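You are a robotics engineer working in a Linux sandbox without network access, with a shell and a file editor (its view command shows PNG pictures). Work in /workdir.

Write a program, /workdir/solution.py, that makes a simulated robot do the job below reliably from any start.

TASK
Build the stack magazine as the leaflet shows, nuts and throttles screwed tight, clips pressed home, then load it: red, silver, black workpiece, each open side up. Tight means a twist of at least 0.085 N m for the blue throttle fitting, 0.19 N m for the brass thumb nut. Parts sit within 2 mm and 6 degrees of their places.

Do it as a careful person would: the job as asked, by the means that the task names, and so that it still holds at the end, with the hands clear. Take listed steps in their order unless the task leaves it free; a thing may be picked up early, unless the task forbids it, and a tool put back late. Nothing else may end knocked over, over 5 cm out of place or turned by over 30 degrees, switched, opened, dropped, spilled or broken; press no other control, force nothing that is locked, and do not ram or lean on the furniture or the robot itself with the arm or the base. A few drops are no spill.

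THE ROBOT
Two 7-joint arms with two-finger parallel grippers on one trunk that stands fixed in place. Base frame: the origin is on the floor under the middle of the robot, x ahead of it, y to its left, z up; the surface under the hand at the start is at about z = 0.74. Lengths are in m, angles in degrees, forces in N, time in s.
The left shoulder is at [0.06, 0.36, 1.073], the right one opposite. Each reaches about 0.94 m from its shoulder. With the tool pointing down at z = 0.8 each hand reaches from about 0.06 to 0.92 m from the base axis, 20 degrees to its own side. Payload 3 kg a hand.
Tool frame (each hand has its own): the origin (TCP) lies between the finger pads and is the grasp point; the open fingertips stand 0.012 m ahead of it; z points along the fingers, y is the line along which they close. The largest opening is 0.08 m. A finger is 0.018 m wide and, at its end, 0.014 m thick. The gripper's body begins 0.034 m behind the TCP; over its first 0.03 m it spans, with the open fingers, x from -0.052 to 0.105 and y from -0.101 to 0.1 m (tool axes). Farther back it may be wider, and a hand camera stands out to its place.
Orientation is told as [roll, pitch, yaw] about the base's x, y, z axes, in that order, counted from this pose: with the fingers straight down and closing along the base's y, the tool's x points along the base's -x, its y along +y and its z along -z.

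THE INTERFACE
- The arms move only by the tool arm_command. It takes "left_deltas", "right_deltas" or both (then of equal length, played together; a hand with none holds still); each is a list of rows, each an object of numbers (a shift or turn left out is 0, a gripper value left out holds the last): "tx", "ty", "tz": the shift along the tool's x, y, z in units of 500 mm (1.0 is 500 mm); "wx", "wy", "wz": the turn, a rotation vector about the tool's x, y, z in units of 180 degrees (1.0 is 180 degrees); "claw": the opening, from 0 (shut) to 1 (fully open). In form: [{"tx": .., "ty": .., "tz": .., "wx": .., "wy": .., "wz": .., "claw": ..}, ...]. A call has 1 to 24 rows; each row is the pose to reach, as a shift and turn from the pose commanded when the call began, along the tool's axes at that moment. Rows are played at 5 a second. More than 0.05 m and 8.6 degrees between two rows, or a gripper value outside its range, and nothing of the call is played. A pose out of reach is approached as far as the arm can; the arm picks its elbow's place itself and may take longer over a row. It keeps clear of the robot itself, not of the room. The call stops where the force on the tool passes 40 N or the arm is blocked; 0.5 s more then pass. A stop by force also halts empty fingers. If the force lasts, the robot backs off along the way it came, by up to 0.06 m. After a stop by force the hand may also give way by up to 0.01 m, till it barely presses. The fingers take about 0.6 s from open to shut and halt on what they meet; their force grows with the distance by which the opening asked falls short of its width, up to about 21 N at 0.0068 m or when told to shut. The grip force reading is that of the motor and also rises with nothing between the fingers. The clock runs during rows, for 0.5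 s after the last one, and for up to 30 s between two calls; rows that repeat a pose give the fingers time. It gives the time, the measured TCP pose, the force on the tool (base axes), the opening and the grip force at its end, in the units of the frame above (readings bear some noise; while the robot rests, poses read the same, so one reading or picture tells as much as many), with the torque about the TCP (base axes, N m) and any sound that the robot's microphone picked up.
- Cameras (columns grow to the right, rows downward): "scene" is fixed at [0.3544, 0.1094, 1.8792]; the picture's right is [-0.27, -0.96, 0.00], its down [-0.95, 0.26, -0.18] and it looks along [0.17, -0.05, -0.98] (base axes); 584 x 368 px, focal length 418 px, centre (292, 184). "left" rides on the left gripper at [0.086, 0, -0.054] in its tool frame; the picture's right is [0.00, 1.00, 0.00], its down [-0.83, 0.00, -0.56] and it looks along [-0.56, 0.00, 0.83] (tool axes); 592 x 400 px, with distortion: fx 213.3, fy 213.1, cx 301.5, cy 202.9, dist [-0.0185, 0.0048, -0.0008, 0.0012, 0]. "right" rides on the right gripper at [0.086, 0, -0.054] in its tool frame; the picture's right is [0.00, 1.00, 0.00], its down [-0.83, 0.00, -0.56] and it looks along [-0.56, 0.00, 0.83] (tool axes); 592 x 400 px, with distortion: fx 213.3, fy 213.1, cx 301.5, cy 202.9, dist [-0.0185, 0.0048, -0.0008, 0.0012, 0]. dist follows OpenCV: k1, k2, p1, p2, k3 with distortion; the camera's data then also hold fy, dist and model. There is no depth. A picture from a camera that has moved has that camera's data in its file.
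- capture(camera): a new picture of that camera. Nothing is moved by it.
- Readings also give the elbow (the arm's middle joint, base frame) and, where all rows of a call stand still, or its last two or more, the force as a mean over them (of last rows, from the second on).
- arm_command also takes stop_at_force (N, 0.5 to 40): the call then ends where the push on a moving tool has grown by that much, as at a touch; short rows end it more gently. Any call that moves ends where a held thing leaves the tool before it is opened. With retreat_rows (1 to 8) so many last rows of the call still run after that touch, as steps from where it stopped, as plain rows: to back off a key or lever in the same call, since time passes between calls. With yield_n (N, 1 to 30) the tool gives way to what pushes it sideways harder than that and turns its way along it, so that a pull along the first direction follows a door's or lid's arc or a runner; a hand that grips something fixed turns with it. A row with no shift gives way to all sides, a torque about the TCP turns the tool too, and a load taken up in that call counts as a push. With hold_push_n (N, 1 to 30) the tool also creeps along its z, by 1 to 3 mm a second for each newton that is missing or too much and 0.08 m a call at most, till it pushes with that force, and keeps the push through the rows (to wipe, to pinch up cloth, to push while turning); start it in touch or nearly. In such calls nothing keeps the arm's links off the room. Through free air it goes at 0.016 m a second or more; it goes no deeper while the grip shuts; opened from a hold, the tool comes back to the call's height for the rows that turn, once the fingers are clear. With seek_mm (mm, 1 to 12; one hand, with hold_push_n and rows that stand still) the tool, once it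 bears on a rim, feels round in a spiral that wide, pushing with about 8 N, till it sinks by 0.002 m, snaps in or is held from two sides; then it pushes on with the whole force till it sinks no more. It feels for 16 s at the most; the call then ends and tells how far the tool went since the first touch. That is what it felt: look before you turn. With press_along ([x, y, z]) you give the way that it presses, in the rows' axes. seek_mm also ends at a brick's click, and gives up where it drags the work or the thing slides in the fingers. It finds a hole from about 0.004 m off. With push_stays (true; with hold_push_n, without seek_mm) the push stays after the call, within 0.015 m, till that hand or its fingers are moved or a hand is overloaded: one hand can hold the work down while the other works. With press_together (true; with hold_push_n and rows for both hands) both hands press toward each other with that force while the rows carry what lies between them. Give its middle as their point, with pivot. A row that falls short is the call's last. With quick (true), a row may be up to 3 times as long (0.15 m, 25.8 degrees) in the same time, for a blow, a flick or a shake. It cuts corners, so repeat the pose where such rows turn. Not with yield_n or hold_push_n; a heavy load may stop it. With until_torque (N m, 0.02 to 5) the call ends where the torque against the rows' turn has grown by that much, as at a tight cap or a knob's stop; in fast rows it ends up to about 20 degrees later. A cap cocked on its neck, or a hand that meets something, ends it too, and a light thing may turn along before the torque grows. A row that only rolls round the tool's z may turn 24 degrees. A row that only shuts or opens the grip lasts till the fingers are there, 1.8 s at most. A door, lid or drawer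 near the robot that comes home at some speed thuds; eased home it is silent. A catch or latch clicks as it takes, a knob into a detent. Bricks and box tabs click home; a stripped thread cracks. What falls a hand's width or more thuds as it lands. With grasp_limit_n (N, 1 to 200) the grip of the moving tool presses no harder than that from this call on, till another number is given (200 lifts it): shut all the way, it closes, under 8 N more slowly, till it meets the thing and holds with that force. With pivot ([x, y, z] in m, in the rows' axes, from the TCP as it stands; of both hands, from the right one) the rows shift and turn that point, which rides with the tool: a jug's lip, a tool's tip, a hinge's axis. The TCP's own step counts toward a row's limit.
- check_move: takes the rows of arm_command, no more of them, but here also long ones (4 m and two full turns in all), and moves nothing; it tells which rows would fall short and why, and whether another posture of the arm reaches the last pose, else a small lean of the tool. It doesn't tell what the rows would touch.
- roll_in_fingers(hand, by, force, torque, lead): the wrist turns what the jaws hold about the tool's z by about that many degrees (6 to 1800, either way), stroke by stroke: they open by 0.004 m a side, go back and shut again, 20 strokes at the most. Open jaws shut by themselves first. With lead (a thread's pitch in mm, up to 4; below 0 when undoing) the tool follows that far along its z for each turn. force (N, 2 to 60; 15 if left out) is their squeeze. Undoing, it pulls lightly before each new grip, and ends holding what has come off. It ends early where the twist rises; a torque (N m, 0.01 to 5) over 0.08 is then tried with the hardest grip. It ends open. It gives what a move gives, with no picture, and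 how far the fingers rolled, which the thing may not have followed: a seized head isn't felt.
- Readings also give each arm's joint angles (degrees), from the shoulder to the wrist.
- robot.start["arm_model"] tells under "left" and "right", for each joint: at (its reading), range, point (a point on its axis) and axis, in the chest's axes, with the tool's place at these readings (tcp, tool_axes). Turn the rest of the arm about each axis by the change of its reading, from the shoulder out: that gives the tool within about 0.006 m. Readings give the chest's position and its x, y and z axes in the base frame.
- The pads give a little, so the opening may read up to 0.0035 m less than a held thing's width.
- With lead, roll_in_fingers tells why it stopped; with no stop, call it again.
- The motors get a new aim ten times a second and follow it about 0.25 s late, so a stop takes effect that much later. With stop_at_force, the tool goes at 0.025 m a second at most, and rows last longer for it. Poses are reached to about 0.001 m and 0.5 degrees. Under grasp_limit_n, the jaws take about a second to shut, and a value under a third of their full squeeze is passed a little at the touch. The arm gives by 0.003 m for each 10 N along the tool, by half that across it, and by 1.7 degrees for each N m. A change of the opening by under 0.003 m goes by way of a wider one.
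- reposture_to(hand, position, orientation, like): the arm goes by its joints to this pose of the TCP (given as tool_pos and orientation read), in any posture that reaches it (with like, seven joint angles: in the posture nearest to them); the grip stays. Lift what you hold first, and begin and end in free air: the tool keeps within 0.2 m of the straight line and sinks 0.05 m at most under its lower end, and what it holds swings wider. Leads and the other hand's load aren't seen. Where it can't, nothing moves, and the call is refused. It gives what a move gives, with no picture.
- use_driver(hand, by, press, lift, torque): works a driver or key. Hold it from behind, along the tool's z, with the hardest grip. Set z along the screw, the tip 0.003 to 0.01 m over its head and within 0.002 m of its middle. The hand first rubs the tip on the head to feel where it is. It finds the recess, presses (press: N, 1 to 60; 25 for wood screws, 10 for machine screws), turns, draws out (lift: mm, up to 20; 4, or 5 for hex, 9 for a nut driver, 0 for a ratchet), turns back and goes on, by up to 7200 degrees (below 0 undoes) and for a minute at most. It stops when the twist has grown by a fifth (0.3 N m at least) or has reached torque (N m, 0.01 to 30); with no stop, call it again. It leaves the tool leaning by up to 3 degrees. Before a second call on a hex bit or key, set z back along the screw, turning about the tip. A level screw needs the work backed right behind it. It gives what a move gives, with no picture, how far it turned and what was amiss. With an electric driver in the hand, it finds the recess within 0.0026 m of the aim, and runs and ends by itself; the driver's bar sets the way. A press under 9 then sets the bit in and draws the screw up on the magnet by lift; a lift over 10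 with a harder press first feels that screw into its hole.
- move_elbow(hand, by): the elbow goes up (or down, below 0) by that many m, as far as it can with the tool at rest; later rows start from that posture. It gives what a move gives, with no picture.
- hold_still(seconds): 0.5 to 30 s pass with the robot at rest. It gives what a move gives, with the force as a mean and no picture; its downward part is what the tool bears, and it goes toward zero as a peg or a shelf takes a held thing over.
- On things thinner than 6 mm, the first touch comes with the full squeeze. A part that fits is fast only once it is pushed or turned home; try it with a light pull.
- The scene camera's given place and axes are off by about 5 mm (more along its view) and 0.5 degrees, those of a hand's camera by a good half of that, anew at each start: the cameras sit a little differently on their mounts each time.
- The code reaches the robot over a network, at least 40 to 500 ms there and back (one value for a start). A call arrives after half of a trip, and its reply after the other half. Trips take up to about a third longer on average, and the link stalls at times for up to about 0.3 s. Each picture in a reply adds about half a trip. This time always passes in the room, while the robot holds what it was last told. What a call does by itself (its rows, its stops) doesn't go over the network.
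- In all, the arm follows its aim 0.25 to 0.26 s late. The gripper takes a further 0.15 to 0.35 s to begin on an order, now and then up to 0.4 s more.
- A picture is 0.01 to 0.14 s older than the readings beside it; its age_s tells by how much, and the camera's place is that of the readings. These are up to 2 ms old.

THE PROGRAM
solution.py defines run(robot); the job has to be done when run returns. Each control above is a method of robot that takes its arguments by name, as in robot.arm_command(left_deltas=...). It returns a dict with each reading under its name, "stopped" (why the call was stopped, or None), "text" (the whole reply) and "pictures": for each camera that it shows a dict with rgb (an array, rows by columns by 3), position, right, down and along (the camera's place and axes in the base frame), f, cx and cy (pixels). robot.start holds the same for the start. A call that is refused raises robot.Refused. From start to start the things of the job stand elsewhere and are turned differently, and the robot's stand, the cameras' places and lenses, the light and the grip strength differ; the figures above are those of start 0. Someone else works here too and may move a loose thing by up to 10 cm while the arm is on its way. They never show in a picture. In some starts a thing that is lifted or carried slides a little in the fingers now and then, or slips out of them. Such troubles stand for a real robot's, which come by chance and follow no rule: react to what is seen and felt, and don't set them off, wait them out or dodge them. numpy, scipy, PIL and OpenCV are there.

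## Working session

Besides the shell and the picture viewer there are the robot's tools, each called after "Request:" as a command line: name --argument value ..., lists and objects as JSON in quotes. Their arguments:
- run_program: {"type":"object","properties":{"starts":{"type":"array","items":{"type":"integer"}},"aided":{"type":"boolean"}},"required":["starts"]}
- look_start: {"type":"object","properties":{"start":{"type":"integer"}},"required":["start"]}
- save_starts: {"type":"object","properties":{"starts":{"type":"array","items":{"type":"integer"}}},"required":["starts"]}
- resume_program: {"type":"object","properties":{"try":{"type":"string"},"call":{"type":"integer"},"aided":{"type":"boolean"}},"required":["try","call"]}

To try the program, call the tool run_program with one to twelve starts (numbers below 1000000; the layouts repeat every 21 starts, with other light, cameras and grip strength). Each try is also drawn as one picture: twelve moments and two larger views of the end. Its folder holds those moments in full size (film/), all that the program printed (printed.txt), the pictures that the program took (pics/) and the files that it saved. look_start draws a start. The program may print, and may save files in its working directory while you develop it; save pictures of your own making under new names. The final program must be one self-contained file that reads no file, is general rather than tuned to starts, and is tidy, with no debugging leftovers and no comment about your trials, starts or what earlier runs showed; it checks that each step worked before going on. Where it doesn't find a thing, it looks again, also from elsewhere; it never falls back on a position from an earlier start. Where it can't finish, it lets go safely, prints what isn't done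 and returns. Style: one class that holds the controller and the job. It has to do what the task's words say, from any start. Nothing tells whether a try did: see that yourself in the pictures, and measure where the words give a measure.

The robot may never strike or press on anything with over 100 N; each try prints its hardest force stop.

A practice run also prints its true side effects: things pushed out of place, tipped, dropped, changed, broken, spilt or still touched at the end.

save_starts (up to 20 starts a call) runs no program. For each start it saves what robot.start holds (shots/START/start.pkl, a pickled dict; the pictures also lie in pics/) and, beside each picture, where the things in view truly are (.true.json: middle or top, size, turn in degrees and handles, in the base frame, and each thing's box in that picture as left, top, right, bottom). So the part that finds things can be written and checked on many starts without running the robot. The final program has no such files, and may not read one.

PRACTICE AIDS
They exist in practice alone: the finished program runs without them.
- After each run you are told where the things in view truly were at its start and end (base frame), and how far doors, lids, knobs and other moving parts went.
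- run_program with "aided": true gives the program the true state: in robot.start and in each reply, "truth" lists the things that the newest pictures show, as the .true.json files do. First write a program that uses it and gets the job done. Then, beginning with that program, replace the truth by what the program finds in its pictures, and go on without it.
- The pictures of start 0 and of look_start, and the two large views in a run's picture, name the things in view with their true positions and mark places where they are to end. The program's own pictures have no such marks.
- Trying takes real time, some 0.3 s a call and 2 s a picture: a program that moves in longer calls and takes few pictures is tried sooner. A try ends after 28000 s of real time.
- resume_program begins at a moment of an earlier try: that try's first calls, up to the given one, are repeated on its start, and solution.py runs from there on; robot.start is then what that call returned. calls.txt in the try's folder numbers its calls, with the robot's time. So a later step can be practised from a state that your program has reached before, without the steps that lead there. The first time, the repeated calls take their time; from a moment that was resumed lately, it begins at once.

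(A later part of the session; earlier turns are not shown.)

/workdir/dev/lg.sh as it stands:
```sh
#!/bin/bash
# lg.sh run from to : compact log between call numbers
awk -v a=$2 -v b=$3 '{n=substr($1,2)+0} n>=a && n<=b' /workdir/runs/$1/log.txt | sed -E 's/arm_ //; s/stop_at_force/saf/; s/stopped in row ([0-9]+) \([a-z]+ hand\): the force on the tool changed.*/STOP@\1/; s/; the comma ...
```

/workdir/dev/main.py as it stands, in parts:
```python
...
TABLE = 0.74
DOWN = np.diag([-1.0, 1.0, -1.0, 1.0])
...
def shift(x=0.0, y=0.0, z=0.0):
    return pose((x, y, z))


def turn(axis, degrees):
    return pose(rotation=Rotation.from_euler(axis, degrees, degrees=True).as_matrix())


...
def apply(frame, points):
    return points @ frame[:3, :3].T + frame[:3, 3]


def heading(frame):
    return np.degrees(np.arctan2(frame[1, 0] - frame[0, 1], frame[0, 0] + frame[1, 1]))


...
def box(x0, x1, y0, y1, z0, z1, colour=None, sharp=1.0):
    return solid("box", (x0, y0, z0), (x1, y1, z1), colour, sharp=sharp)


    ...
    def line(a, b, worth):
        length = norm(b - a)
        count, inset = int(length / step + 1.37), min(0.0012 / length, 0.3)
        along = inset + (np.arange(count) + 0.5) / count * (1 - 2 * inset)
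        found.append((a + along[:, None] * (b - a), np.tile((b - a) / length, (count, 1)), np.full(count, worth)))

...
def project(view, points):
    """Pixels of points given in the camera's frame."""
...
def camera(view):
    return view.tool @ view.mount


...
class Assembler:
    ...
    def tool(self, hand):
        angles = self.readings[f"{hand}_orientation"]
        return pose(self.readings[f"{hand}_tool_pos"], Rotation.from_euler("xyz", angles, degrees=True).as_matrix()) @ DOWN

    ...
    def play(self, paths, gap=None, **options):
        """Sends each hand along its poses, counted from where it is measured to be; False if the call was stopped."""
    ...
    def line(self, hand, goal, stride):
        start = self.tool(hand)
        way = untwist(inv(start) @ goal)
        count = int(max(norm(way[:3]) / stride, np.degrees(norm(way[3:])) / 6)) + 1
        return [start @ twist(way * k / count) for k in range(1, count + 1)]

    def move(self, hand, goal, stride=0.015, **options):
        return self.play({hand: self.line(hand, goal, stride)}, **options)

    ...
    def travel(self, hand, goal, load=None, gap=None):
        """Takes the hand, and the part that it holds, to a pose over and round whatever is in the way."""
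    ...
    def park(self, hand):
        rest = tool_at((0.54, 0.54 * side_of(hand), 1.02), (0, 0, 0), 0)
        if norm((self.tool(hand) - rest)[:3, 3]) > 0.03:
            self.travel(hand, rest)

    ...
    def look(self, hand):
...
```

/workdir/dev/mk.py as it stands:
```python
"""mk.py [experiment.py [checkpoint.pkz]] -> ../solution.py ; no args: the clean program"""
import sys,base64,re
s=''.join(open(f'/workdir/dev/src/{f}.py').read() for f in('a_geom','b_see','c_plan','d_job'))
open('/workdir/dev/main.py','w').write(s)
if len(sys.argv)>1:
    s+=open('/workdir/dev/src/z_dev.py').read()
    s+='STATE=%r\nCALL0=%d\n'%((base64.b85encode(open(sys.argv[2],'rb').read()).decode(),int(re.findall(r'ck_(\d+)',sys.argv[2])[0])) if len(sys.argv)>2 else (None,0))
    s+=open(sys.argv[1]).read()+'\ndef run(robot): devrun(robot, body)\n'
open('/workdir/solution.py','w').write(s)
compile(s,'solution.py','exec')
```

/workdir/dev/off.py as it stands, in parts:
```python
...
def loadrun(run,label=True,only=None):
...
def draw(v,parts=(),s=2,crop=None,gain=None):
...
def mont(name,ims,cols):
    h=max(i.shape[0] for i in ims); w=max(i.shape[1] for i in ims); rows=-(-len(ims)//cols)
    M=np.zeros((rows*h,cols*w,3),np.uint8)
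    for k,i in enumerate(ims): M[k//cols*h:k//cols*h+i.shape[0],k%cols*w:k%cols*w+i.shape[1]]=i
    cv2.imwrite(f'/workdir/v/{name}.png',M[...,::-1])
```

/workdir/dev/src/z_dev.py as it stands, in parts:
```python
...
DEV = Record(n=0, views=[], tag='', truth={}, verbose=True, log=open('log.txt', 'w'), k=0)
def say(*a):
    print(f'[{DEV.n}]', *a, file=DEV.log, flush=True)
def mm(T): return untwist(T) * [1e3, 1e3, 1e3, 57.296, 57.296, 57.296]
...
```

Request:
resume_program --try "012_start1" --call 385 --aided true

```text
start 1: the program ran to its end; ended at 907 s after 27 calls; force stops 1, the hardest at 47 N; side effects: none; picture: runs/013_start1/film.png
truly, at the start (base frame, m): feeder base plate middle [0.67, 0.041, 0.771], turned -91.0 degrees; gold guide rail middle [0.883, 0.305, 0.753], turned -11.0 degrees; gold guide rail middle [0.439, 0.279, 0.753], turned -101.0 degrees; white pusher middle [0.649, 0.369, 0.751], turned 24.0 degrees; orange link pin middle [0.755, 0.137, 0.756], turned -103.0 degrees; red end stop middle [0.744, 0.319, 0.756], turned 130.0 degrees; blue tube bridge middle [0.72, -0.25, 0.75], turned -90.0 degrees; clear magazine tube middle [0.598, -0.197, 0.775], turned 1.0 degrees; red workpiece middle [0.721, -0.402, 0.752], turned 114.0 degrees; silver workpiece middle [0.443, -0.259, 0.752], turned 83.0 degrees; black workpiece middle [0.571, -0.133, 0.752], turned -178.0 degrees; push cylinder middle [0.561, 0.34, 0.751], turned -93.0 degrees; blue throttle fitting middle [0.588, -0.079, 0.757], turned -112.0 degrees; blue throttle fitting middle [0.43, 0.004, 0.757], turned -101.0 degrees; black reed switch middle [0.485, 0.0, 0.772], turned -88.0 degrees; black reed switch middle [0.487, -0.046, 0.772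], turned -88.0 degrees
truly, at the end (base frame, m): feeder base plate middle [0.67, 0.041, 0.771], turned -91.0 degrees; gold guide rail middle [0.698, -0.039, 0.767], turned -91.0 degrees; gold guide rail middle [0.639, -0.038, 0.767], turned -91.0 degrees; white pusher middle [0.67, 0.031, 0.765], turned -90.0 degrees; orange link pin middle [0.67, 0.069, 0.774], turned 152.0 degrees; red end stop middle [0.667, -0.124, 0.77], turned 89.0 degrees; blue tube bridge middle [0.668, -0.039, 0.791], turned -91.0 degrees; clear magazine tube middle [0.598, -0.197, 0.775], turned 1.0 degrees; red workpiece middle [0.721, -0.402, 0.752], turned 114.0 degrees; silver workpiece middle [0.443, -0.259, 0.752], turned 83.0 degrees; black workpiece middle [0.571, -0.133, 0.752], turned -178.0 degrees; push cylinder middle [0.671, 0.133, 0.771], turned -91.0 degrees; blue throttle fitting middle [0.671, 0.107, 0.793], turned -77.0 degrees; blue throttle fitting middle [0.672, 0.195, 0.793], turned 10.0 degrees; black reed switch middle [0.44, -0.002, 0.752], turned -88.0 degrees; black reed switch middle [0.437, -0.05, 0.751], turned -83.0 degrees
```

```bash
cd /workdir; tail -2 runs/012_start1/calls.txt; sed -n '212,215p' runs/012_start1/calls.txt;  tail -30 runs/013_start1/calls.txt | head -5; dev/lg.sh 013_start1 385 420 230 | sed -E 's/ M \[[^]]*\]//'
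```

```text
384 1111.5 s arm_command
385 1111.5 s capture
212 554.2 s arm_command
213 554.2 s capture
214 558.0 s arm_command
215 558.1 s capture
383 820.1 s arm_command
384 821.4 s arm_command
385 821.4 s capture
386 827.5 s arm_command
387 832.8 s arm_command
[386] 828s r 24 at [379.3 -134.3 903. ] [6.8 5.5 140.5] F [-0.2,-0.6,-0.6] gap 79.4 0.2 stops so far: 1,the hardest at 47 N | q [-58,71,96,147,-75,86,-52]
[387] 833s r 24 at [537.3 -538.5 1018.2] [0. 0. 0.8] F [-0.5,0.9,1.9] gap 79.4 0.1 stops so far: 1,the hardest at 47 N | q [-104,67,102,125,-64,86,22]
[388] 834s r 2 at [538.2 -541.8 1019.1] [0. 0. 0.] F [-0.3,-1.0,-0.2] gap 79.4 0.1 stops so far: 1,the hardest at 47 N | q [-104,67,102,124,-64,86,23]
[389] 836s r 10 at [580.5 -298.6 1000.6] [0. 0. 0.] F [-0.5,0.1,0.0] gap 79.4 0.1 stops so far: 1,the hardest at 47 N | q [-75,60,97,124,-61,80,48]
[390] 840s repo r 0 hand: right,position: [0.58,-0.3,1.0],orientation: [0,0,0],like: [7,10,0,115,0,55,7] at [580. -300.5 1000.5] [0.2 0. -0.2] F [0.2,-0.1,0.9] gap 79.4 0.0 stops so far: 1,the hardest at 47 N |
[391] 843s r 10 at [540.2 -539.9 1021.1] [-0.2 0.1 0.2] F [-0.1,0.2,0.4] gap 79.4 0.2 stops so far: 1,the hardest at 47 N | q [-14,-3,-6,129,-1,53,-20]
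[392] 848s l 22 gap: 20.0 at [619.8 360.4 869.3] [0. 35.2 -110. ] F [-0.1,-0.5,0.0] gap 20.3 0.1 stops so far: 1,the hardest at 47 N | q [-4,20,10,126,-62,43,-54]
[392] camera z 0.9627538602311986 [0.2 0.54 -0.82]
[393] 853s l 21 saf: 4 at [620.1 359.2 755.3] [0. 35.2 -110. ] F [0.8,0.2,-0.4] gap 20.3 0.1 stops so far: 1,the hardest at 47 N STOP@21
[393] PITCH 35 tcp over table 15.29999999999998
[394] 855s l 8 at [619.6 361.3 870.9] [0. 34.7 -110.2] F [0.0,0.0,0.6] gap 20.3 0.1 stops so far: 1,the hardest at 47 N | q [-5,20,11,126,-62,43,-54]
[395] 857s l 6 gap: 20.0 at [620.7 360.1 869.3] [-0.1 49.7 -110.1] F [0.0,-0.1,0.3] gap 20.3 0.1 stops so far: 1,the hardest at 47 N | q [2,23,9,125,-74,55,-41]
[395] camera z 0.9696220346127623 [0.26 0.72 -0.65]
[396] 863s l 21 saf: 4 at [620. 360.4 754.9] [0.3 50. -109.7] F [0.0,-1.0,0.1] gap 20.3 0.1 stops so far: 1,the hardest at 47 N STOP@21
[396] PITCH 50 tcp over table 14.900000000000023
[397] 865s l 8 at [619.6 359.2 870.7] [-0.1 50.2 -110.2] F [-0.3,-0.3,0.7] gap 20.3 0.0 stops so far: 1,the hardest at 47 N | q [4,23,8,125,-74,55,-41]
[398] 867s l 6 gap: 20.0 at [620.6 359.4 868.9] [-0.5 64.7 -110.2] F [0.7,1.0,-0.1] gap 20.3 0.1 stops so far: 1,the hardest at 47 N | q [10,28,6,123,-82,69,-33]
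[398] camera z 0.9695993427026538 [0.3 0.85 -0.43]
[399] 872s l 21 saf: 4 at [620.5 361.3 768.4] [0.3 65. -109.5] F [-0.4,0.6,0.4] gap 20.3 0.1 stops so far: 1,the hardest at 47 N STOP@19
[399] PITCH 65 tcp over table 28.39999999999998
[400] 874s l 7 at [620. 358.9 869.7] [-0.4 65.1 -110.7] F [-0.3,-0.3,0.0] gap 20.3 0.1 stops so far: 1,the hardest at 47 N | q [11,27,5,123,-82,68,-33]
[401] 876s l 6 gap: 20.0 at [620. 359.7 870.1] [0.8 79.8 -109.2] F [0.0,-0.1,-0.8] gap 20.3 0.1 stops so far: 1,the hardest at 47 N | q [17,33,3,120,-87,82,-26]
[401] camera z 0.9642493458974026 [0.34 0.92 -0.18]
[402] 880s l 21 saf: 4 at [620. 360.6 783.6] [-1.1 80. -111.1] F [-0.3,-0.7,-0.3] gap 20.3 0.0 stops so far: 1,the hardest at 47 N STOP@16
[402] PITCH 80 tcp over table 43.59999999999997
[403] 882s l 6 at [618.3 359.7 869.2] [0.6 80.4 -109.5] F [1.0,-1.0,-0.5] gap 20.3 0.2 stops so far: 1,the hardest at 47 N | q [18,34,2,120,-86,82,-26]
[404] 887s l 24 gap: 20.0 at [621.3 399.7 870.2] [-0.3 -20.2 0.3] F [-0.5,0.1,-0.6] gap 20.3 0.0 stops so far: 1,the hardest at 47 N | q [-30,20,21,136,-29,6,18]
[404] camera z 0.8909007393776752 [0.35 -0. -0.94]
[405] 893s l 21 saf: 4 at [620.7 400.7 754.6] [0.1 -20. 0.1] F [-0.1,0.3,0.2] gap 20.3 0.1 stops so far: 1,the hardest at 47 N STOP@21
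[405] PITCH -20 tcp over table 14.600000000000058
[406] 895s l 8 at [618.4 400.2 870.6] [0.2 -20. 0.1] F [0.4,-0.3,-0.1] gap 20.3 0.1 stops so far: 1,the hardest at 47 N | q [-28,19,20,137,-28,6,17]
[407] 897s l 6 gap: 20.0 at [620.4 399.9 869.1] [0. -34.6 -0.3] F [-0.4,0.2,0.3] gap 20.3 0.1 stops so far: 1,the hardest at 47 N | q [2,22,-13,142,-30,-20,22]
[407] camera z 0.8644678609157328 [0.57 -0. -0.82]
[408] 902s l 21 saf: 4 at [620.9 399.9 773.2] [-0.3 -34.8 -0.1] F [0.1,-0.6,0.6] gap 20.3 0.1 stops so far: 1,the hardest at 47 N STOP@18
[408] PITCH -35 tcp over table 33.20000000000001
[409] 904s l 7 at [618.8 399.4 872.1] [0.1 -35.6 0.2] F [-0.2,-1.2,-0.2] gap 20.3 0.1 stops so far: 1,the hardest at 47 N | q [4,22,-15,142,-28,-22,22]
[410] 905s l 6 gap: 20.0 at [620.2 400.9 870.3] [0. -43. 0.3] F [-0.2,-0.8,0.4] gap 20.3 0.1 left hand out of reach,approached as far as the arm can: row 3 (row 3: joint 6 at its end (1 is at the shoulder); sho
[410] camera z 0.8509218348115746 [0.68 0. -0.73]
[411] 906s l 21 saf: 4 at [621.3 401.3 868.4] [-0.1 -43. 0.3] F [0.1,0.2,-0.2] gap 20.3 0.0 left hand out of reach,approached as far as the arm can: row 1 (row 1: joint 6 at its end (1 is at the shoulder); shor
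[411] PITCH -50 tcp over table 128.39999999999995
[412] 907s l 2 at [621.2 401.3 868.4] [-0.1 -43. 0.3] F [0.6,0.2,-0.2] gap 20.3 0.0 left hand out of reach,approached as far as the arm can: row 1 (row 1: joint 6 at its end (1 is at the shoulder); short by 0.00
[412] end 906.8 32
```

View /workdir/runs/013_start1/film.png

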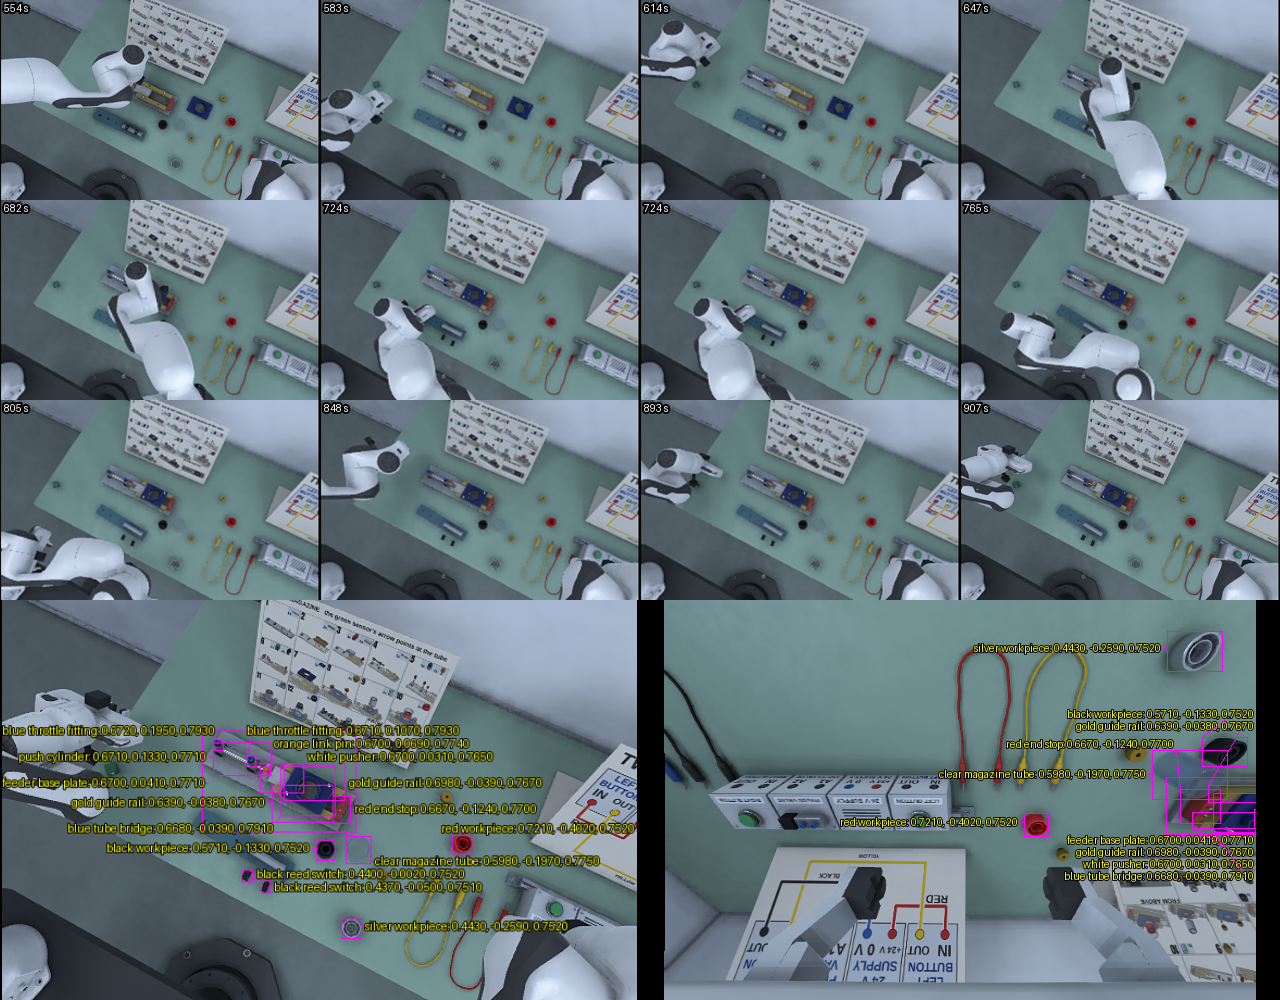

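```bash
cd /workdir
cat > dev/e3.py <<'E'
def body(A):
    def go(h,T):
        P=A.line(h,T,0.03); A.play({h:P+[T]})
    L=shift(.55,.16,1.05)
    go('right',shift(.55,-.17,1.0)@turn('z',-90)@turn('y',-50)@DOWN)
    for R in (turn('z',0),turn('z',-90),turn('z',90),turn('z',90)@turn('y',60),turn('z',-90)@turn('y',-60)):
        if heading(R)<-80: go('left',L@DOWN)
        go('left',L@R@DOWN); v=A.look('right'); DEV.views[-1]['parts']=[('hand',A.tool('left'))]
E
python3 dev/mk.py dev/e3.py
```

```text
(no output)
```

Request:
run_program --starts '[0]' --aided true

```text
start 0: the program ran to its end; ended at 19 s after 13 calls; force stops 0; side effects: none; picture: runs/014_start0/film.png
truly, at the start (base frame, m): feeder base plate middle [0.7, 0.075, 0.771], turned -90.0 degrees; gold guide rail middle [0.74, 0.362, 0.753], turned -90.0 degrees; gold guide rail middle [0.886, 0.417, 0.753], turned 89.0 degrees; white pusher middle [0.678, 0.366, 0.751], turned -77.0 degrees; orange link pin middle [0.505, 0.301, 0.756], turned -92.0 degrees; red end stop middle [0.839, 0.37, 0.756], turned -179.0 degrees; blue tube bridge middle [0.843, -0.229, 0.75], turned 39.0 degrees; clear magazine tube middle [0.595, -0.113, 0.775], turned 138.0 degrees; red workpiece middle [0.526, -0.235, 0.752], turned 150.0 degrees; silver workpiece middle [0.713, -0.173, 0.752], turned 11.0 degrees; black workpiece middle [0.603, -0.253, 0.752], turned -51.0 degrees; push cylinder middle [0.555, 0.32, 0.751], turned -97.0 degrees; blue throttle fitting middle [0.789, -0.08, 0.757], turned 171.0 degrees; blue throttle fitting middle [0.623, 0.08, 0.757], turned 8.0 degrees; black reed switch middle [0.543, 0.022, 0.772], turned -91.0 degrees; black reed switch middle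 [0.542, -0.024, 0.772], turned -91.0 degrees
truly, at the end (base frame, m): feeder base plate middle [0.7, 0.075, 0.771], turned -90.0 degrees; gold guide rail middle [0.74, 0.362, 0.753], turned -90.0 degrees; gold guide rail middle [0.886, 0.417, 0.753], turned 89.0 degrees; white pusher middle [0.678, 0.366, 0.751], turned -77.0 degrees; orange link pin middle [0.505, 0.301, 0.756], turned -92.0 degrees; red end stop middle [0.839, 0.37, 0.756], turned -179.0 degrees; blue tube bridge middle [0.843, -0.229, 0.75], turned 39.0 degrees; clear magazine tube middle [0.595, -0.113, 0.775], turned 138.0 degrees; red workpiece middle [0.526, -0.235, 0.752], turned 150.0 degrees; silver workpiece middle [0.713, -0.173, 0.752], turned 11.0 degrees; black workpiece middle [0.603, -0.253, 0.752], turned -51.0 degrees; push cylinder middle [0.555, 0.32, 0.751], turned -97.0 degrees; blue throttle fitting middle [0.789, -0.08, 0.757], turned 171.0 degrees; blue throttle fitting middle [0.623, 0.08, 0.757], turned 8.0 degrees; black reed switch middle [0.543, 0.022, 0.772], turned -91.0 degrees; black reed switch middle [0.542, -0.024, 0.772], turned -91.0 degrees
```

```bash
cd /workdir; export OMP_NUM_THREADS=1 OPENBLAS_NUM_THREADS=1; cat > dev/t1.py <<'E'
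exec(open('/workdir/dev/off.py').read())
D,V=loadrun('014_start0',False)
sh=[box(-32,32,-101,101,-100,-34),box(32,105,-30,30,-80,-33),box(-52,-32,-30,30,-100,-44)]
ims=[]
for v in V:
    T=v.parts[0][1]; c=project(v,apply(inv(camera(v)),apply(T,np.array([[0,0,-.05]]))))[0].astype(int); cr=(max(c[0]-110,0),max(c[1]-85,0),c[0]+110,c[1]+85)
    im=draw(v,[(sh,T)],3,cr); k=(im==[255,0,255]).all(2); im[cv2.dilate(np.uint8(k),np.ones((2,2)))>0]=(255,0,255); ims.append(im)
mont('a',ims[:1]+ims[2:],2)
E
python3 dev/t1.py
```

```text
Traceback (most recent call last):
  File "/workdir/dev/t1.py", line 7, in <module>
    im=draw(v,[(sh,T)],3,cr); k=(im==[255,0,255]).all(2); im[cv2.dilate(np.uint8(k),np.ones((2,2)))>0]=(255,0,255); ims.append(im)
                                                             ~~~~~~~~~~^^^^^^^^^^^^^^^^^^^^^^^^^^^^
cv2.error: OpenCV(4.12.0) /io/opencv/modules/imgproc/src/morph.dispatch.cpp:1037: error: (-215:Assertion failed) !src.empty() in function 'dilate'
```

View /workdir/v/a.png

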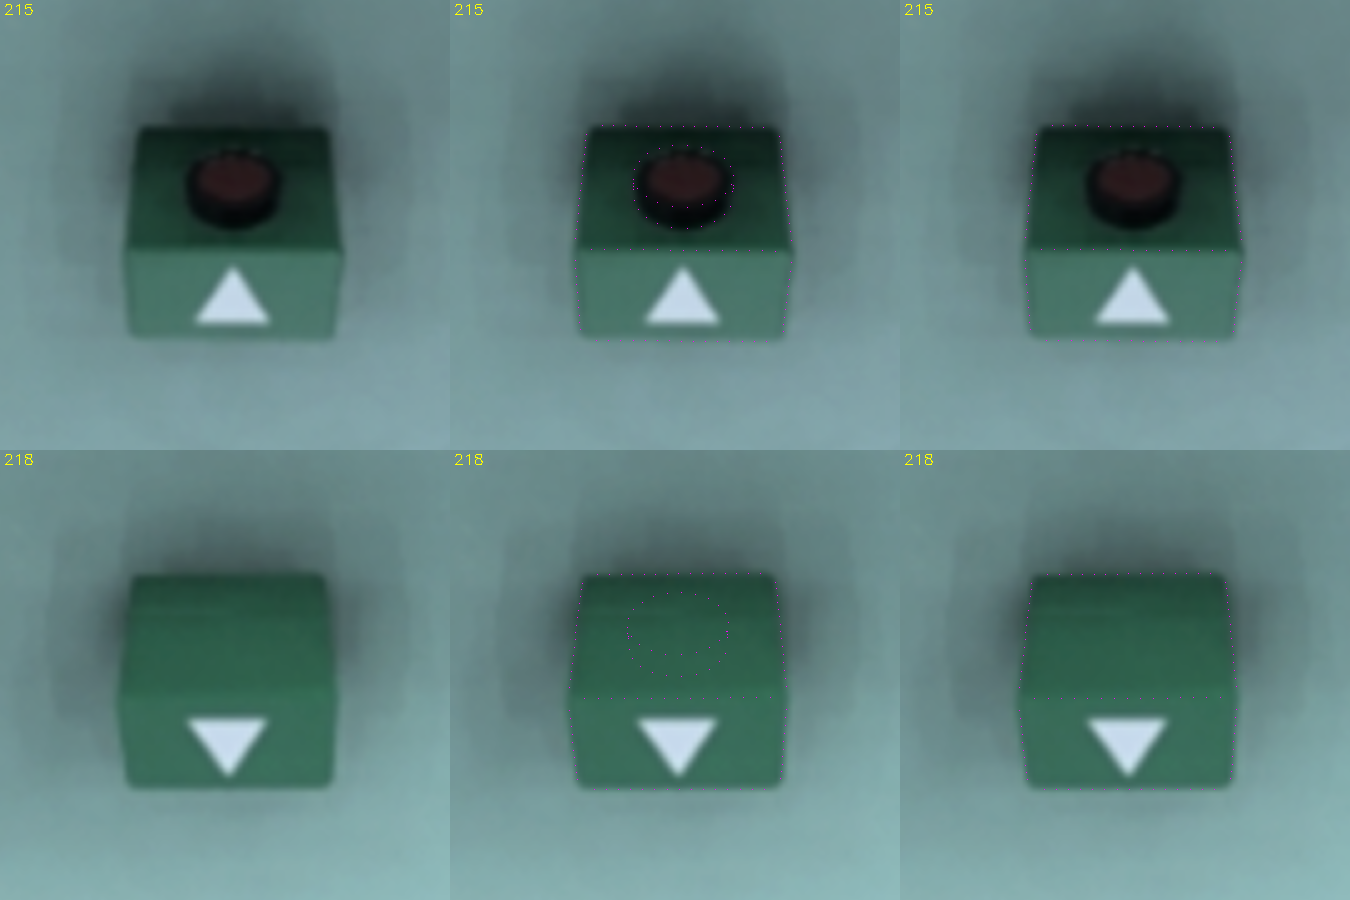

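```bash
cd /workdir; sed -i "s/shift(.55,-.17,1.0)@turn('z',-90)@turn('y',-50)/shift(.55,-.08,1.04)@turn('z',90)@turn('y',-45)/" dev/e3.py; python3 dev/mk.py dev/e3.py
```

```text
(no output)
```

Request:
run_program --starts '[0]' --aided true

```text
start 0: the program ran to its end; ended at 31 s after 14 calls; force stops 0; side effects: none; picture: runs/015_start0/film.png
truly, at the start (base frame, m): feeder base plate middle [0.7, 0.075, 0.771], turned -90.0 degrees; gold guide rail middle [0.74, 0.362, 0.753], turned -90.0 degrees; gold guide rail middle [0.886, 0.417, 0.753], turned 89.0 degrees; white pusher middle [0.678, 0.366, 0.751], turned -77.0 degrees; orange link pin middle [0.505, 0.301, 0.756], turned -92.0 degrees; red end stop middle [0.839, 0.37, 0.756], turned -179.0 degrees; blue tube bridge middle [0.843, -0.229, 0.75], turned 39.0 degrees; clear magazine tube middle [0.595, -0.113, 0.775], turned 138.0 degrees; red workpiece middle [0.526, -0.235, 0.752], turned 150.0 degrees; silver workpiece middle [0.713, -0.173, 0.752], turned 11.0 degrees; black workpiece middle [0.603, -0.253, 0.752], turned -51.0 degrees; push cylinder middle [0.555, 0.32, 0.751], turned -97.0 degrees; blue throttle fitting middle [0.789, -0.08, 0.757], turned 171.0 degrees; blue throttle fitting middle [0.623, 0.08, 0.757], turned 8.0 degrees; black reed switch middle [0.543, 0.022, 0.772], turned -91.0 degrees; black reed switch middle [0.542, -0.024, 0.772], turned -91.0 degrees
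truly, at the end (base frame, m): feeder base plate middle [0.7, 0.075, 0.771], turned -90.0 degrees; gold guide rail middle [0.74, 0.362, 0.753], turned -90.0 degrees; gold guide rail middle [0.886, 0.417, 0.753], turned 89.0 degrees; white pusher middle [0.678, 0.366, 0.751], turned -77.0 degrees; orange link pin middle [0.505, 0.301, 0.756], turned -92.0 degrees; red end stop middle [0.839, 0.37, 0.756], turned -179.0 degrees; blue tube bridge middle [0.843, -0.229, 0.75], turned 39.0 degrees; clear magazine tube middle [0.595, -0.113, 0.775], turned 138.0 degrees; silver workpiece middle [0.713, -0.173, 0.752], turned 11.0 degrees; push cylinder middle [0.555, 0.32, 0.751], turned -97.0 degrees; blue throttle fitting middle [0.789, -0.08, 0.757], turned 171.0 degrees; blue throttle fitting middle [0.623, 0.08, 0.757], turned 8.0 degrees; black reed switch middle [0.543, 0.022, 0.772], turned -91.0 degrees; black reed switch middle [0.542, -0.024, 0.772], turned -91.0 degrees; green light sensor middle [0.606, 0.382, 0.752], turned 14.0 degrees; brass thumb nut middle [0.605, 0.01, 0.751], turned -24.0 degrees
```

```bash
cd /workdir; export OMP_NUM_THREADS=1 OPENBLAS_NUM_THREADS=1; sed -i 's/014_start0/015_start0/' dev/t1.py; python3 dev/t1.py
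```

```text
(no output)
```

View /workdir/v/a.png

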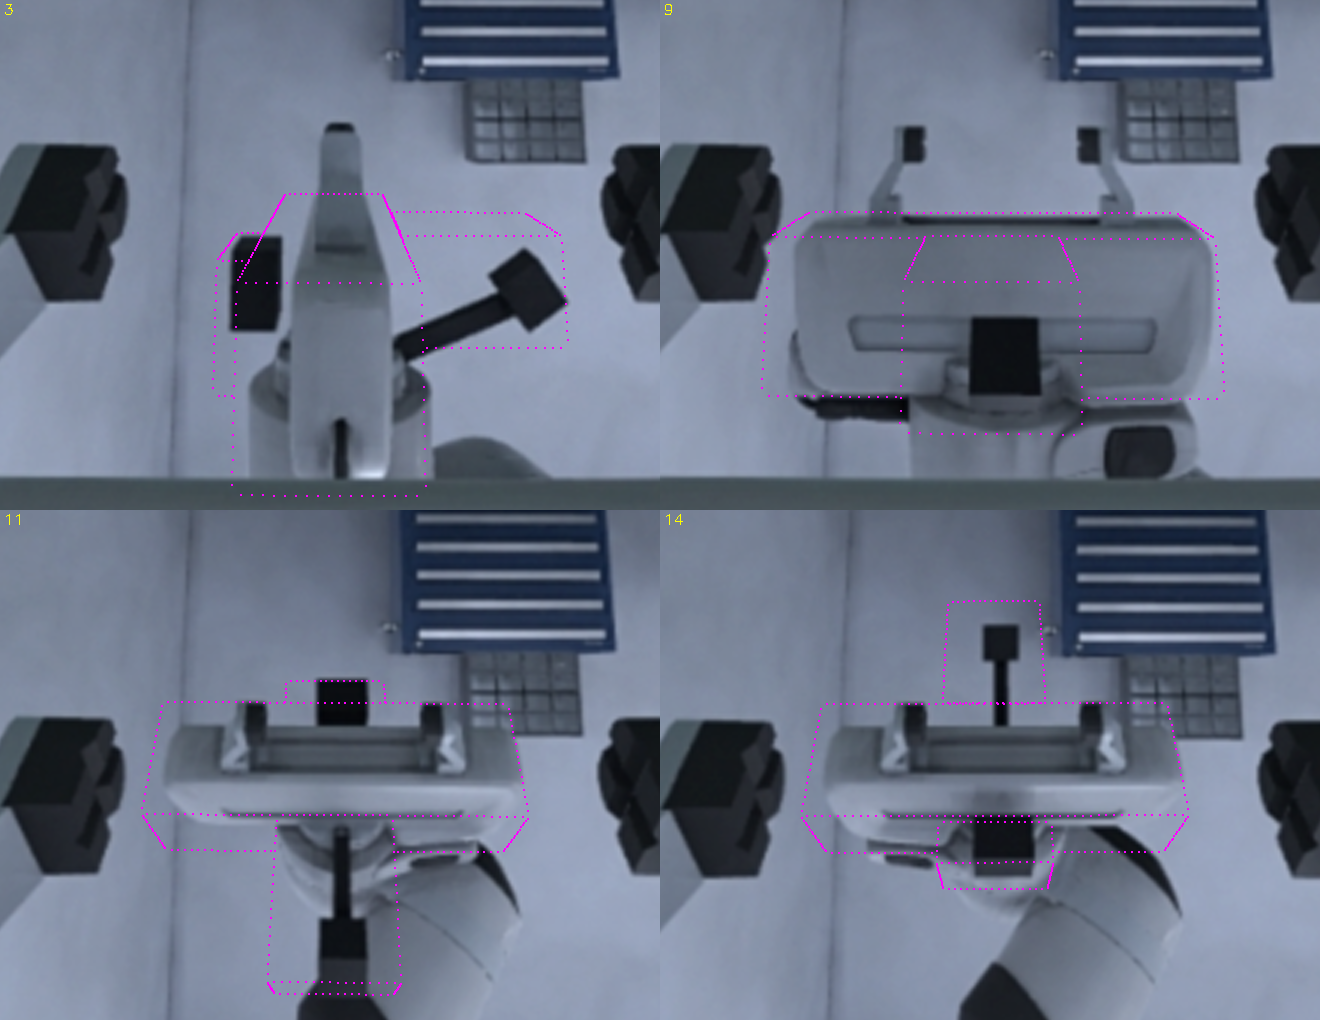

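```bash
cd /workdir; cat > dev/e3.py <<'E'
def body(A):
    h='left'; A.park('left')
    for pitch,roll in ((-28,0),(-35,0),(-45,0),(-55,0),(0,30),(-30,25),(45,25)):
        T=shift(.66,.36,.85)@turn('z',70 if pitch<=0 else -110)@turn('x',roll)@turn('y',pitch)@DOWN
        A.travel(h,T,gap=0.0)
        A.move(h,shift(z=-.105)@T,0.006,stop_at_force=4)
        R=A.tool(h)[:3,:3]
        say('PITCH',pitch,roll,'tcp over table',round((A.tool(h)[2,3]-TABLE)*1e3,1),'down in tool',-R[2],A.readings['left_joint angles'])
        A.move(h,T)
E
python3 dev/mk.py dev/e3.py runs/007_start1/ck_154.pkz
```

```text
(no output)
```

Request:
resume_program --try "007_start1" --call 154 --aided true

```text
start 1: the program ran to its end; ended at 481 s after 53 calls; force stops 2, the hardest at 40 N; side effects: none; picture: runs/016_start1/film.png
truly, at the start (base frame, m): feeder base plate middle [0.67, 0.041, 0.771], turned -91.0 degrees; gold guide rail middle [0.883, 0.305, 0.753], turned -11.0 degrees; gold guide rail middle [0.439, 0.279, 0.753], turned -101.0 degrees; white pusher middle [0.649, 0.369, 0.751], turned 24.0 degrees; orange link pin middle [0.755, 0.137, 0.756], turned -103.0 degrees; red end stop middle [0.744, 0.319, 0.756], turned 130.0 degrees; blue tube bridge middle [0.72, -0.25, 0.75], turned -90.0 degrees; clear magazine tube middle [0.598, -0.197, 0.775], turned 1.0 degrees; red workpiece middle [0.721, -0.402, 0.752], turned 114.0 degrees; silver workpiece middle [0.443, -0.259, 0.752], turned 83.0 degrees; black workpiece middle [0.571, -0.133, 0.752], turned -178.0 degrees; push cylinder middle [0.561, 0.34, 0.751], turned -93.0 degrees; blue throttle fitting middle [0.588, -0.079, 0.757], turned -112.0 degrees; blue throttle fitting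 middle [0.43, 0.004, 0.757], turned -101.0 degrees; black reed switch middle [0.485, 0.0, 0.772], turned -88.0 degrees; black reed switch middle [0.487, -0.046, 0.772], turned -88.0 degrees
truly, at the end (base frame, m): feeder base plate middle [0.67, 0.041, 0.771], turned -91.0 degrees; gold guide rail middle [0.699, -0.039, 0.767], turned -91.0 degrees; gold guide rail middle [0.64, -0.039, 0.767], turned -91.0 degrees; white pusher middle [0.67, 0.031, 0.765], turned -91.0 degrees; orange link pin middle [0.755, 0.137, 0.756], turned -103.0 degrees; red end stop middle [0.667, -0.124, 0.77], turned 89.0 degrees; blue tube bridge middle [0.72, -0.25, 0.75], turned -90.0 degrees; clear magazine tube middle [0.598, -0.197, 0.775], turned 1.0 degrees; red workpiece middle [0.721, -0.402, 0.752], turned 114.0 degrees; silver workpiece middle [0.443, -0.259, 0.752], turned 83.0 degrees; black workpiece middle [0.571, -0.133, 0.752], turned -178.0 degrees; push cylinder middle [0.671, 0.133, 0.771], turned -91.0 degrees; blue throttle fitting middle [0.588, -0.079, 0.757], turned -112.0 degrees; blue throttle fitting middle [0.43, 0.004, 0.757], turned -101.0 degrees; black reed switch middle [0.485, 0.0, 0.772], turned -88.0 degrees; black reed switch middle [0.487, -0.046, 0.772], turned -88.0 degrees
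```

```bash
cd /workdir; grep -E "PITCH|reach" runs/016_start1/log.txt | cut -c1-200
```

```text
[160] PITCH -28 0 tcp over table 14.8 down in tool [0.47 0.   0.88] [32.4, 44.0, -29.2, 117.1, -23.2, 19.6, 103.1]
[163] PITCH -35 0 tcp over table 15.4 down in tool [0.58 0.   0.82] [46.3, 51.2, -40.9, 117.3, -14.1, 18.5, 101.6]
[175] PITCH -45 0 tcp over table 27.2 down in tool [ 0.67 -0.02  0.75] [60.2, 59.2, -51.0, 120.7, 0.6, 15.7, 90.6]
[187] PITCH -55 0 tcp over table 38.4 down in tool [ 0.74 -0.07  0.67] [63.3, 59.1, -53.7, 122.3, -15.2, 16.0, 101.5]
[190] PITCH 0 30 tcp over table 17.8 down in tool [-0.   -0.5   0.87] [27.4, 57.6, -31.5, 84.9, 18.0, 73.7, 62.1]
[193] PITCH -30 25 tcp over table 19.6 down in tool [ 0.45 -0.42  0.79] [44.4, 56.7, -40.2, 100.5, 0.3, 51.2, 76.2]
[206] PITCH 45 25 tcp over table 25.1 down in tool [-0.58 -0.44  0.68] [47.0, 49.2, -44.0, 118.7, -72.6, 12.7, -1.6]
```

```bash
cd /workdir; dev/lg.sh 016_start1 164 207 400 | sed -E 's/ M \[[^]]*\]//; s/stops so far[^|]*N//' | grep -v "repo" | cut -c1-250 | head -32
```

```text
[164] 329s l 7 at [660.1 359.6 850. ] [-0.3 -35.1 70.2] F [-0.5,0.5,-0.5] gap 0.0 0.1  | q [52,39,-48,122,-17,26,98]
[165] 331s l 6 gap: 0.0 at [658.6 360.5 849.4] [0.4 -44.7 69.7] F [0.7,0.0,0.8] gap 0.0 0.0  | q [62,47,-56,122,-18,26,103]
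[166] 335s l 17 at [580.5 299.9 999.3] [0.2 -0.1 0.2] F [0.5,-0.1,0.6] gap 0.0 0.0  | q [43,1,-36,129,1,50,6]
[168] 340s l 17 gap: 0.0 at [659.5 358. 850.1] [0.1 -44.6 69.9] F [0.3,-0.2,0.7] gap 0.0 0.0  | q [62,47,-56,122,-17,26,103]
[169] 344s l 17 at [580.7 300.6 999.3] [0.4 -0.1 0.1] F [0.2,-0.2,-0.4] gap 0.0 0.0  | q [43,1,-37,129,0,50,6]
[171] 350s l 17 gap: 0.0 at [659.8 360. 851.1] [0. -44.8 69.7] F [0.5,0.4,0.0] gap 0.0 0.1  | q [62,47,-56,122,-17,25,103]
[172] 354s l 17 at [580. 299.2 998.5] [0.4 -0.2 0. ] F [0.3,0.0,-0.4] gap 0.0 0.0  | q [44,1,-37,129,0,50,6]
[174] 362s l 24 saf: 4 at [622.9 332.2 866.5] [7.6 -23.3 33.6] F [-0.3,0.3,-0.6] gap 0.0 0.0  | q [52,26,-45,133,-12,17,57]
[175] 368s l 22 saf: 4 at [655.5 354.3 767.2] [1.9 -41.7 63.7] F [0.6,-0.4,0.2] gap 0.0 0.0  STOP@20
[175] PITCH -45 0 tcp over table 27.2 down in tool [0.67 -0.02 0.75] [60.2,59.2,-51.0,120.7,0.6,15.7,90.6]
[176] 370s l 6 at [658.6 359.7 850.9] [-0.4 -45.7 70.8] F [0.4,0.4,0.5] gap 0.0 0.0  | q [68,55,-61,122,0,25,92]
[177] 371s l 6 gap: 0.0 at [659.7 359.5 849. ] [0.1 -54.7 70. ] F [-0.3,-0.5,-0.4] gap 0.0 0.0  | q [73,63,-64,122,-2,26,98]
[178] 376s l 19 at [580.6 299.4 1000.8] [0.4 -0.1 -0.1] F [-0.5,0.1,0.1] gap 0.0 0.0  | q [60,1,-53,129,1,51,6]
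[180] 382s l 19 gap: 0.0 at [660.2 360. 850.9] [-0.3 -54.9 70.3] F [0.5,-1.0,-0.4] gap 0.0 0.1  | q [65,51,-57,120,-29,29,117]
[181] 387s l 19 at [579.4 298.9 999.2] [0.4 -0.2 0.2] F [0.4,-0.5,0.2] gap 0.0 0.2  | q [47,1,-40,129,0,50,7]
[183] 393s l 19 gap: 0.0 at [661.2 359.1 849.8] [-0.1 -54.8 70. ] F [-0.8,0.6,0.3] gap 0.0 0.2  | q [71,60,-63,122,-10,26,103]
[184] 398s l 20 at [579. 300.8 999.7] [0.1 -0.2 0.1] F [0.3,0.0,0.3] gap 0.0 0.1  | q [56,1,-50,129,1,50,6]
[186] 406s l 24 saf: 4 at [621. 331.2 866.9] [10.1 -28.3 31.8] F [0.0,0.5,0.7] gap 0.0 0.0  | q [48,25,-43,133,-35,17,77]
[187] 411s l 22 saf: 4 at [649.6 351. 778.4] [6.2 -47.6 56.7] F [-3.5,-1.9,7.4] gap 0.0 0.1  STOP@18
[187] PITCH -55 0 tcp over table 38.4 down in tool [0.74 -0.07 0.67] [63.3,59.1,-53.7,122.3,-15.2,16.0,101.5]
[188] 413s l 5 at [660.6 359.8 851.1] [-0.2 -54.9 70. ] F [0.2,-0.8,-1.1] gap 0.0 0.0  | q [72,62,-64,122,-5,25,100]
[189] 416s l 14 gap: 0.0 at [659.4 360.3 848.8] [30. -0.6 70.3] F [0.6,0.4,0.0] gap 0.0 0.0  | q [31,48,-36,88,15,80,62]
[190] 421s l 18 saf: 4 at [659.6 359.8 757.8] [30.1 0. 69.9] F [0.0,0.0,0.8] gap 0.0 0.0  STOP@18
[190] PITCH 0 30 tcp over table 17.8 down in tool [-0. -0.5 0.87] [27.4,57.6,-31.5,84.9,18.0,73.7,62.1]
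[191] 423s l 7 at [661.5 360.1 849.9] [30.1 0. 69.9] F [0.2,0.9,-0.1] gap 0.0 0.0  | q [29,48,-34,87,14,81,62]
[192] 425s l 9 gap: 0.0 at [658.4 359.4 849.9] [28.1 -26.8 56.4] F [0.0,-0.1,-0.2] gap 0.0 0.1  | q [48,46,-45,104,-4,57,75]
[193] 430s l 18 saf: 4 at [660. 360.4 759.6] [28.1 -26.8 56.4] F [0.0,0.8,0.8] gap 0.0 0.0  STOP@17
[193] PITCH -30 25 tcp over table 19.6 down in tool [0.45 -0.42 0.79] [44.4,56.7,-40.2,100.5,0.3,51.2,76.2]
[194] 431s l 7 at [660. 360.9 849.8] [28.4 -26.9 56.1] F [-0.6,1.0,0.4] gap 0.0 0.1  | q [48,47,-45,104,-4,58,74]
[195] 437s l 24 gap: 0.0 at [658.9 359.3 850.5] [36.2 35.7 -79.5] F [0.8,-0.5,-0.3] gap 0.0 0.0  | q [52,38,-50,124,-73,15,-8]
[196] 438s l 4 gap: 0.0 at [659.9 359.4 850.9] [33.7 39.9 -86.9] F [1.1,0.7,1.2] gap 0.0 0.0  | q [53,39,-52,124,-78,14,-10]
[197] 443s l 21 at [580.4 299.4 1000.7] [0.3 0. 0.2] F [0.0,0.4,-0.1] gap 0.0 0.1  | q [38,1,-31,129,0,51,7]
```

```bash
cd /workdir; grep -m1 -n "stops so far" runs/016_start1/log.txt | cut -c1-300;  dev/lg.sh 016_start1 155 158 400 | cut -c1-330; dev/lg.sh 016_start1 198 207 400 | sed -E 's/ M \[[^]]*\]//; s/stops so far[^|]*N//' | grep -v "repo" | cut -c1-280
```

```text
6:[160] 318s arm_ l 18 {'stop_at_force': 4} at [659.3 359.3 754.8] [ -0.2 -27.8  70.1] F [-0.9, 0.8, 0.7] M [0.02, 0.03, 0.0] gap 0.0 0.6 stops so far: 1, the hardest at 40 N stopped in row 18 (left hand): the force on the tool passed its limit at 40 N (the readings are from after the stop); the com
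[155] 301s l 21 at [539.5 539.6 1020.3] [0.1 -0.1 -0.3] F [0.6,0.5,-0.1] M [0.0,0.01,0.0] gap 79.9 0.1 | q [71,-42,-82,127,-46,68,12]
[156] 304s l 10 at [579.8 299.6 1000.2] [0.2 -0.1 0.2] F [-1.3,0.0,0.2] M [-0.01,-0.02,0.02] gap 79.9 0.1 | q [101,-33,-89,126,-39,61,34]
[157] 307s repo l 0 hand: left,position: [0.58,0.3,1.0],orientation: [0,0,0],like: [7,10,0,115,0,55,7] at [579.7 299.8 1000.1] [0. 0. 0.2] F [-0.5,-0.1,-0.2] M [0.02,0.01,0.01] gap 79.9 0.0 | q 
[158] 310s l 10 at [540.6 540.4 1021.1] [-0.1 -0.1 0. ] F [-0.4,0.8,0.5] M [-0.03,0.01,-0.01] gap 79.9 0.1 | q [4,-3,-24,129,-1,53,-20]
[199] 450s l 21 gap: 0.0 at [660.1 358.6 850.2] [33.7 39.5 -86.9] F [0.3,0.7,0.3] gap 0.0 0.0  | q [50,37,-49,123,-80,16,-8]
[200] 454s l 21 at [581.1 300.2 1001.2] [0. 0.2 -0.2] F [-0.6,0.5,-0.4] gap 0.0 0.1  | q [36,1,-29,128,1,51,6]
[202] 461s l 21 gap: 0.0 at [660.1 360.2 850.7] [33.7 39.7 -86.7] F [0.5,-0.8,0.1] gap 0.0 0.0  | q [47,35,-45,123,-83,18,-8]
[203] 466s l 21 at [580.1 300.2 998.9] [0.1 0.2 0. ] F [0.6,-0.2,-0.8] gap 0.0 0.0  | q [33,1,-27,129,1,51,6]
[205] 473s l 24 saf: 4 at [622.6 330.9 866.6] [25. 14.6 -45.9] F [1.3,0.8,-1.1] gap 0.0 0.0  | q [35,23,-28,126,-34,34,-11]
[206] 479s l 22 saf: 4 at [654. 354.6 765.1] [32.8 35.8 -80.8] F [0.1,0.1,1.1] gap 0.0 0.0  (the readings are from after the stop)
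[206] PITCH 45 25 tcp over table 25.1 down in tool [-0.58 -0.44 0.68] [47.0,49.2,-44.0,118.7,-72.6,12.7,-1.6]
[207] 480s l 6 at [660.7 359.9 850.2] [33.2 39.8 -87.5] F [-0.7,0.2,0.4] gap 0.0 0.0  | q [51,38,-50,123,-79,15,-10]
[207] end 480.5 69
```

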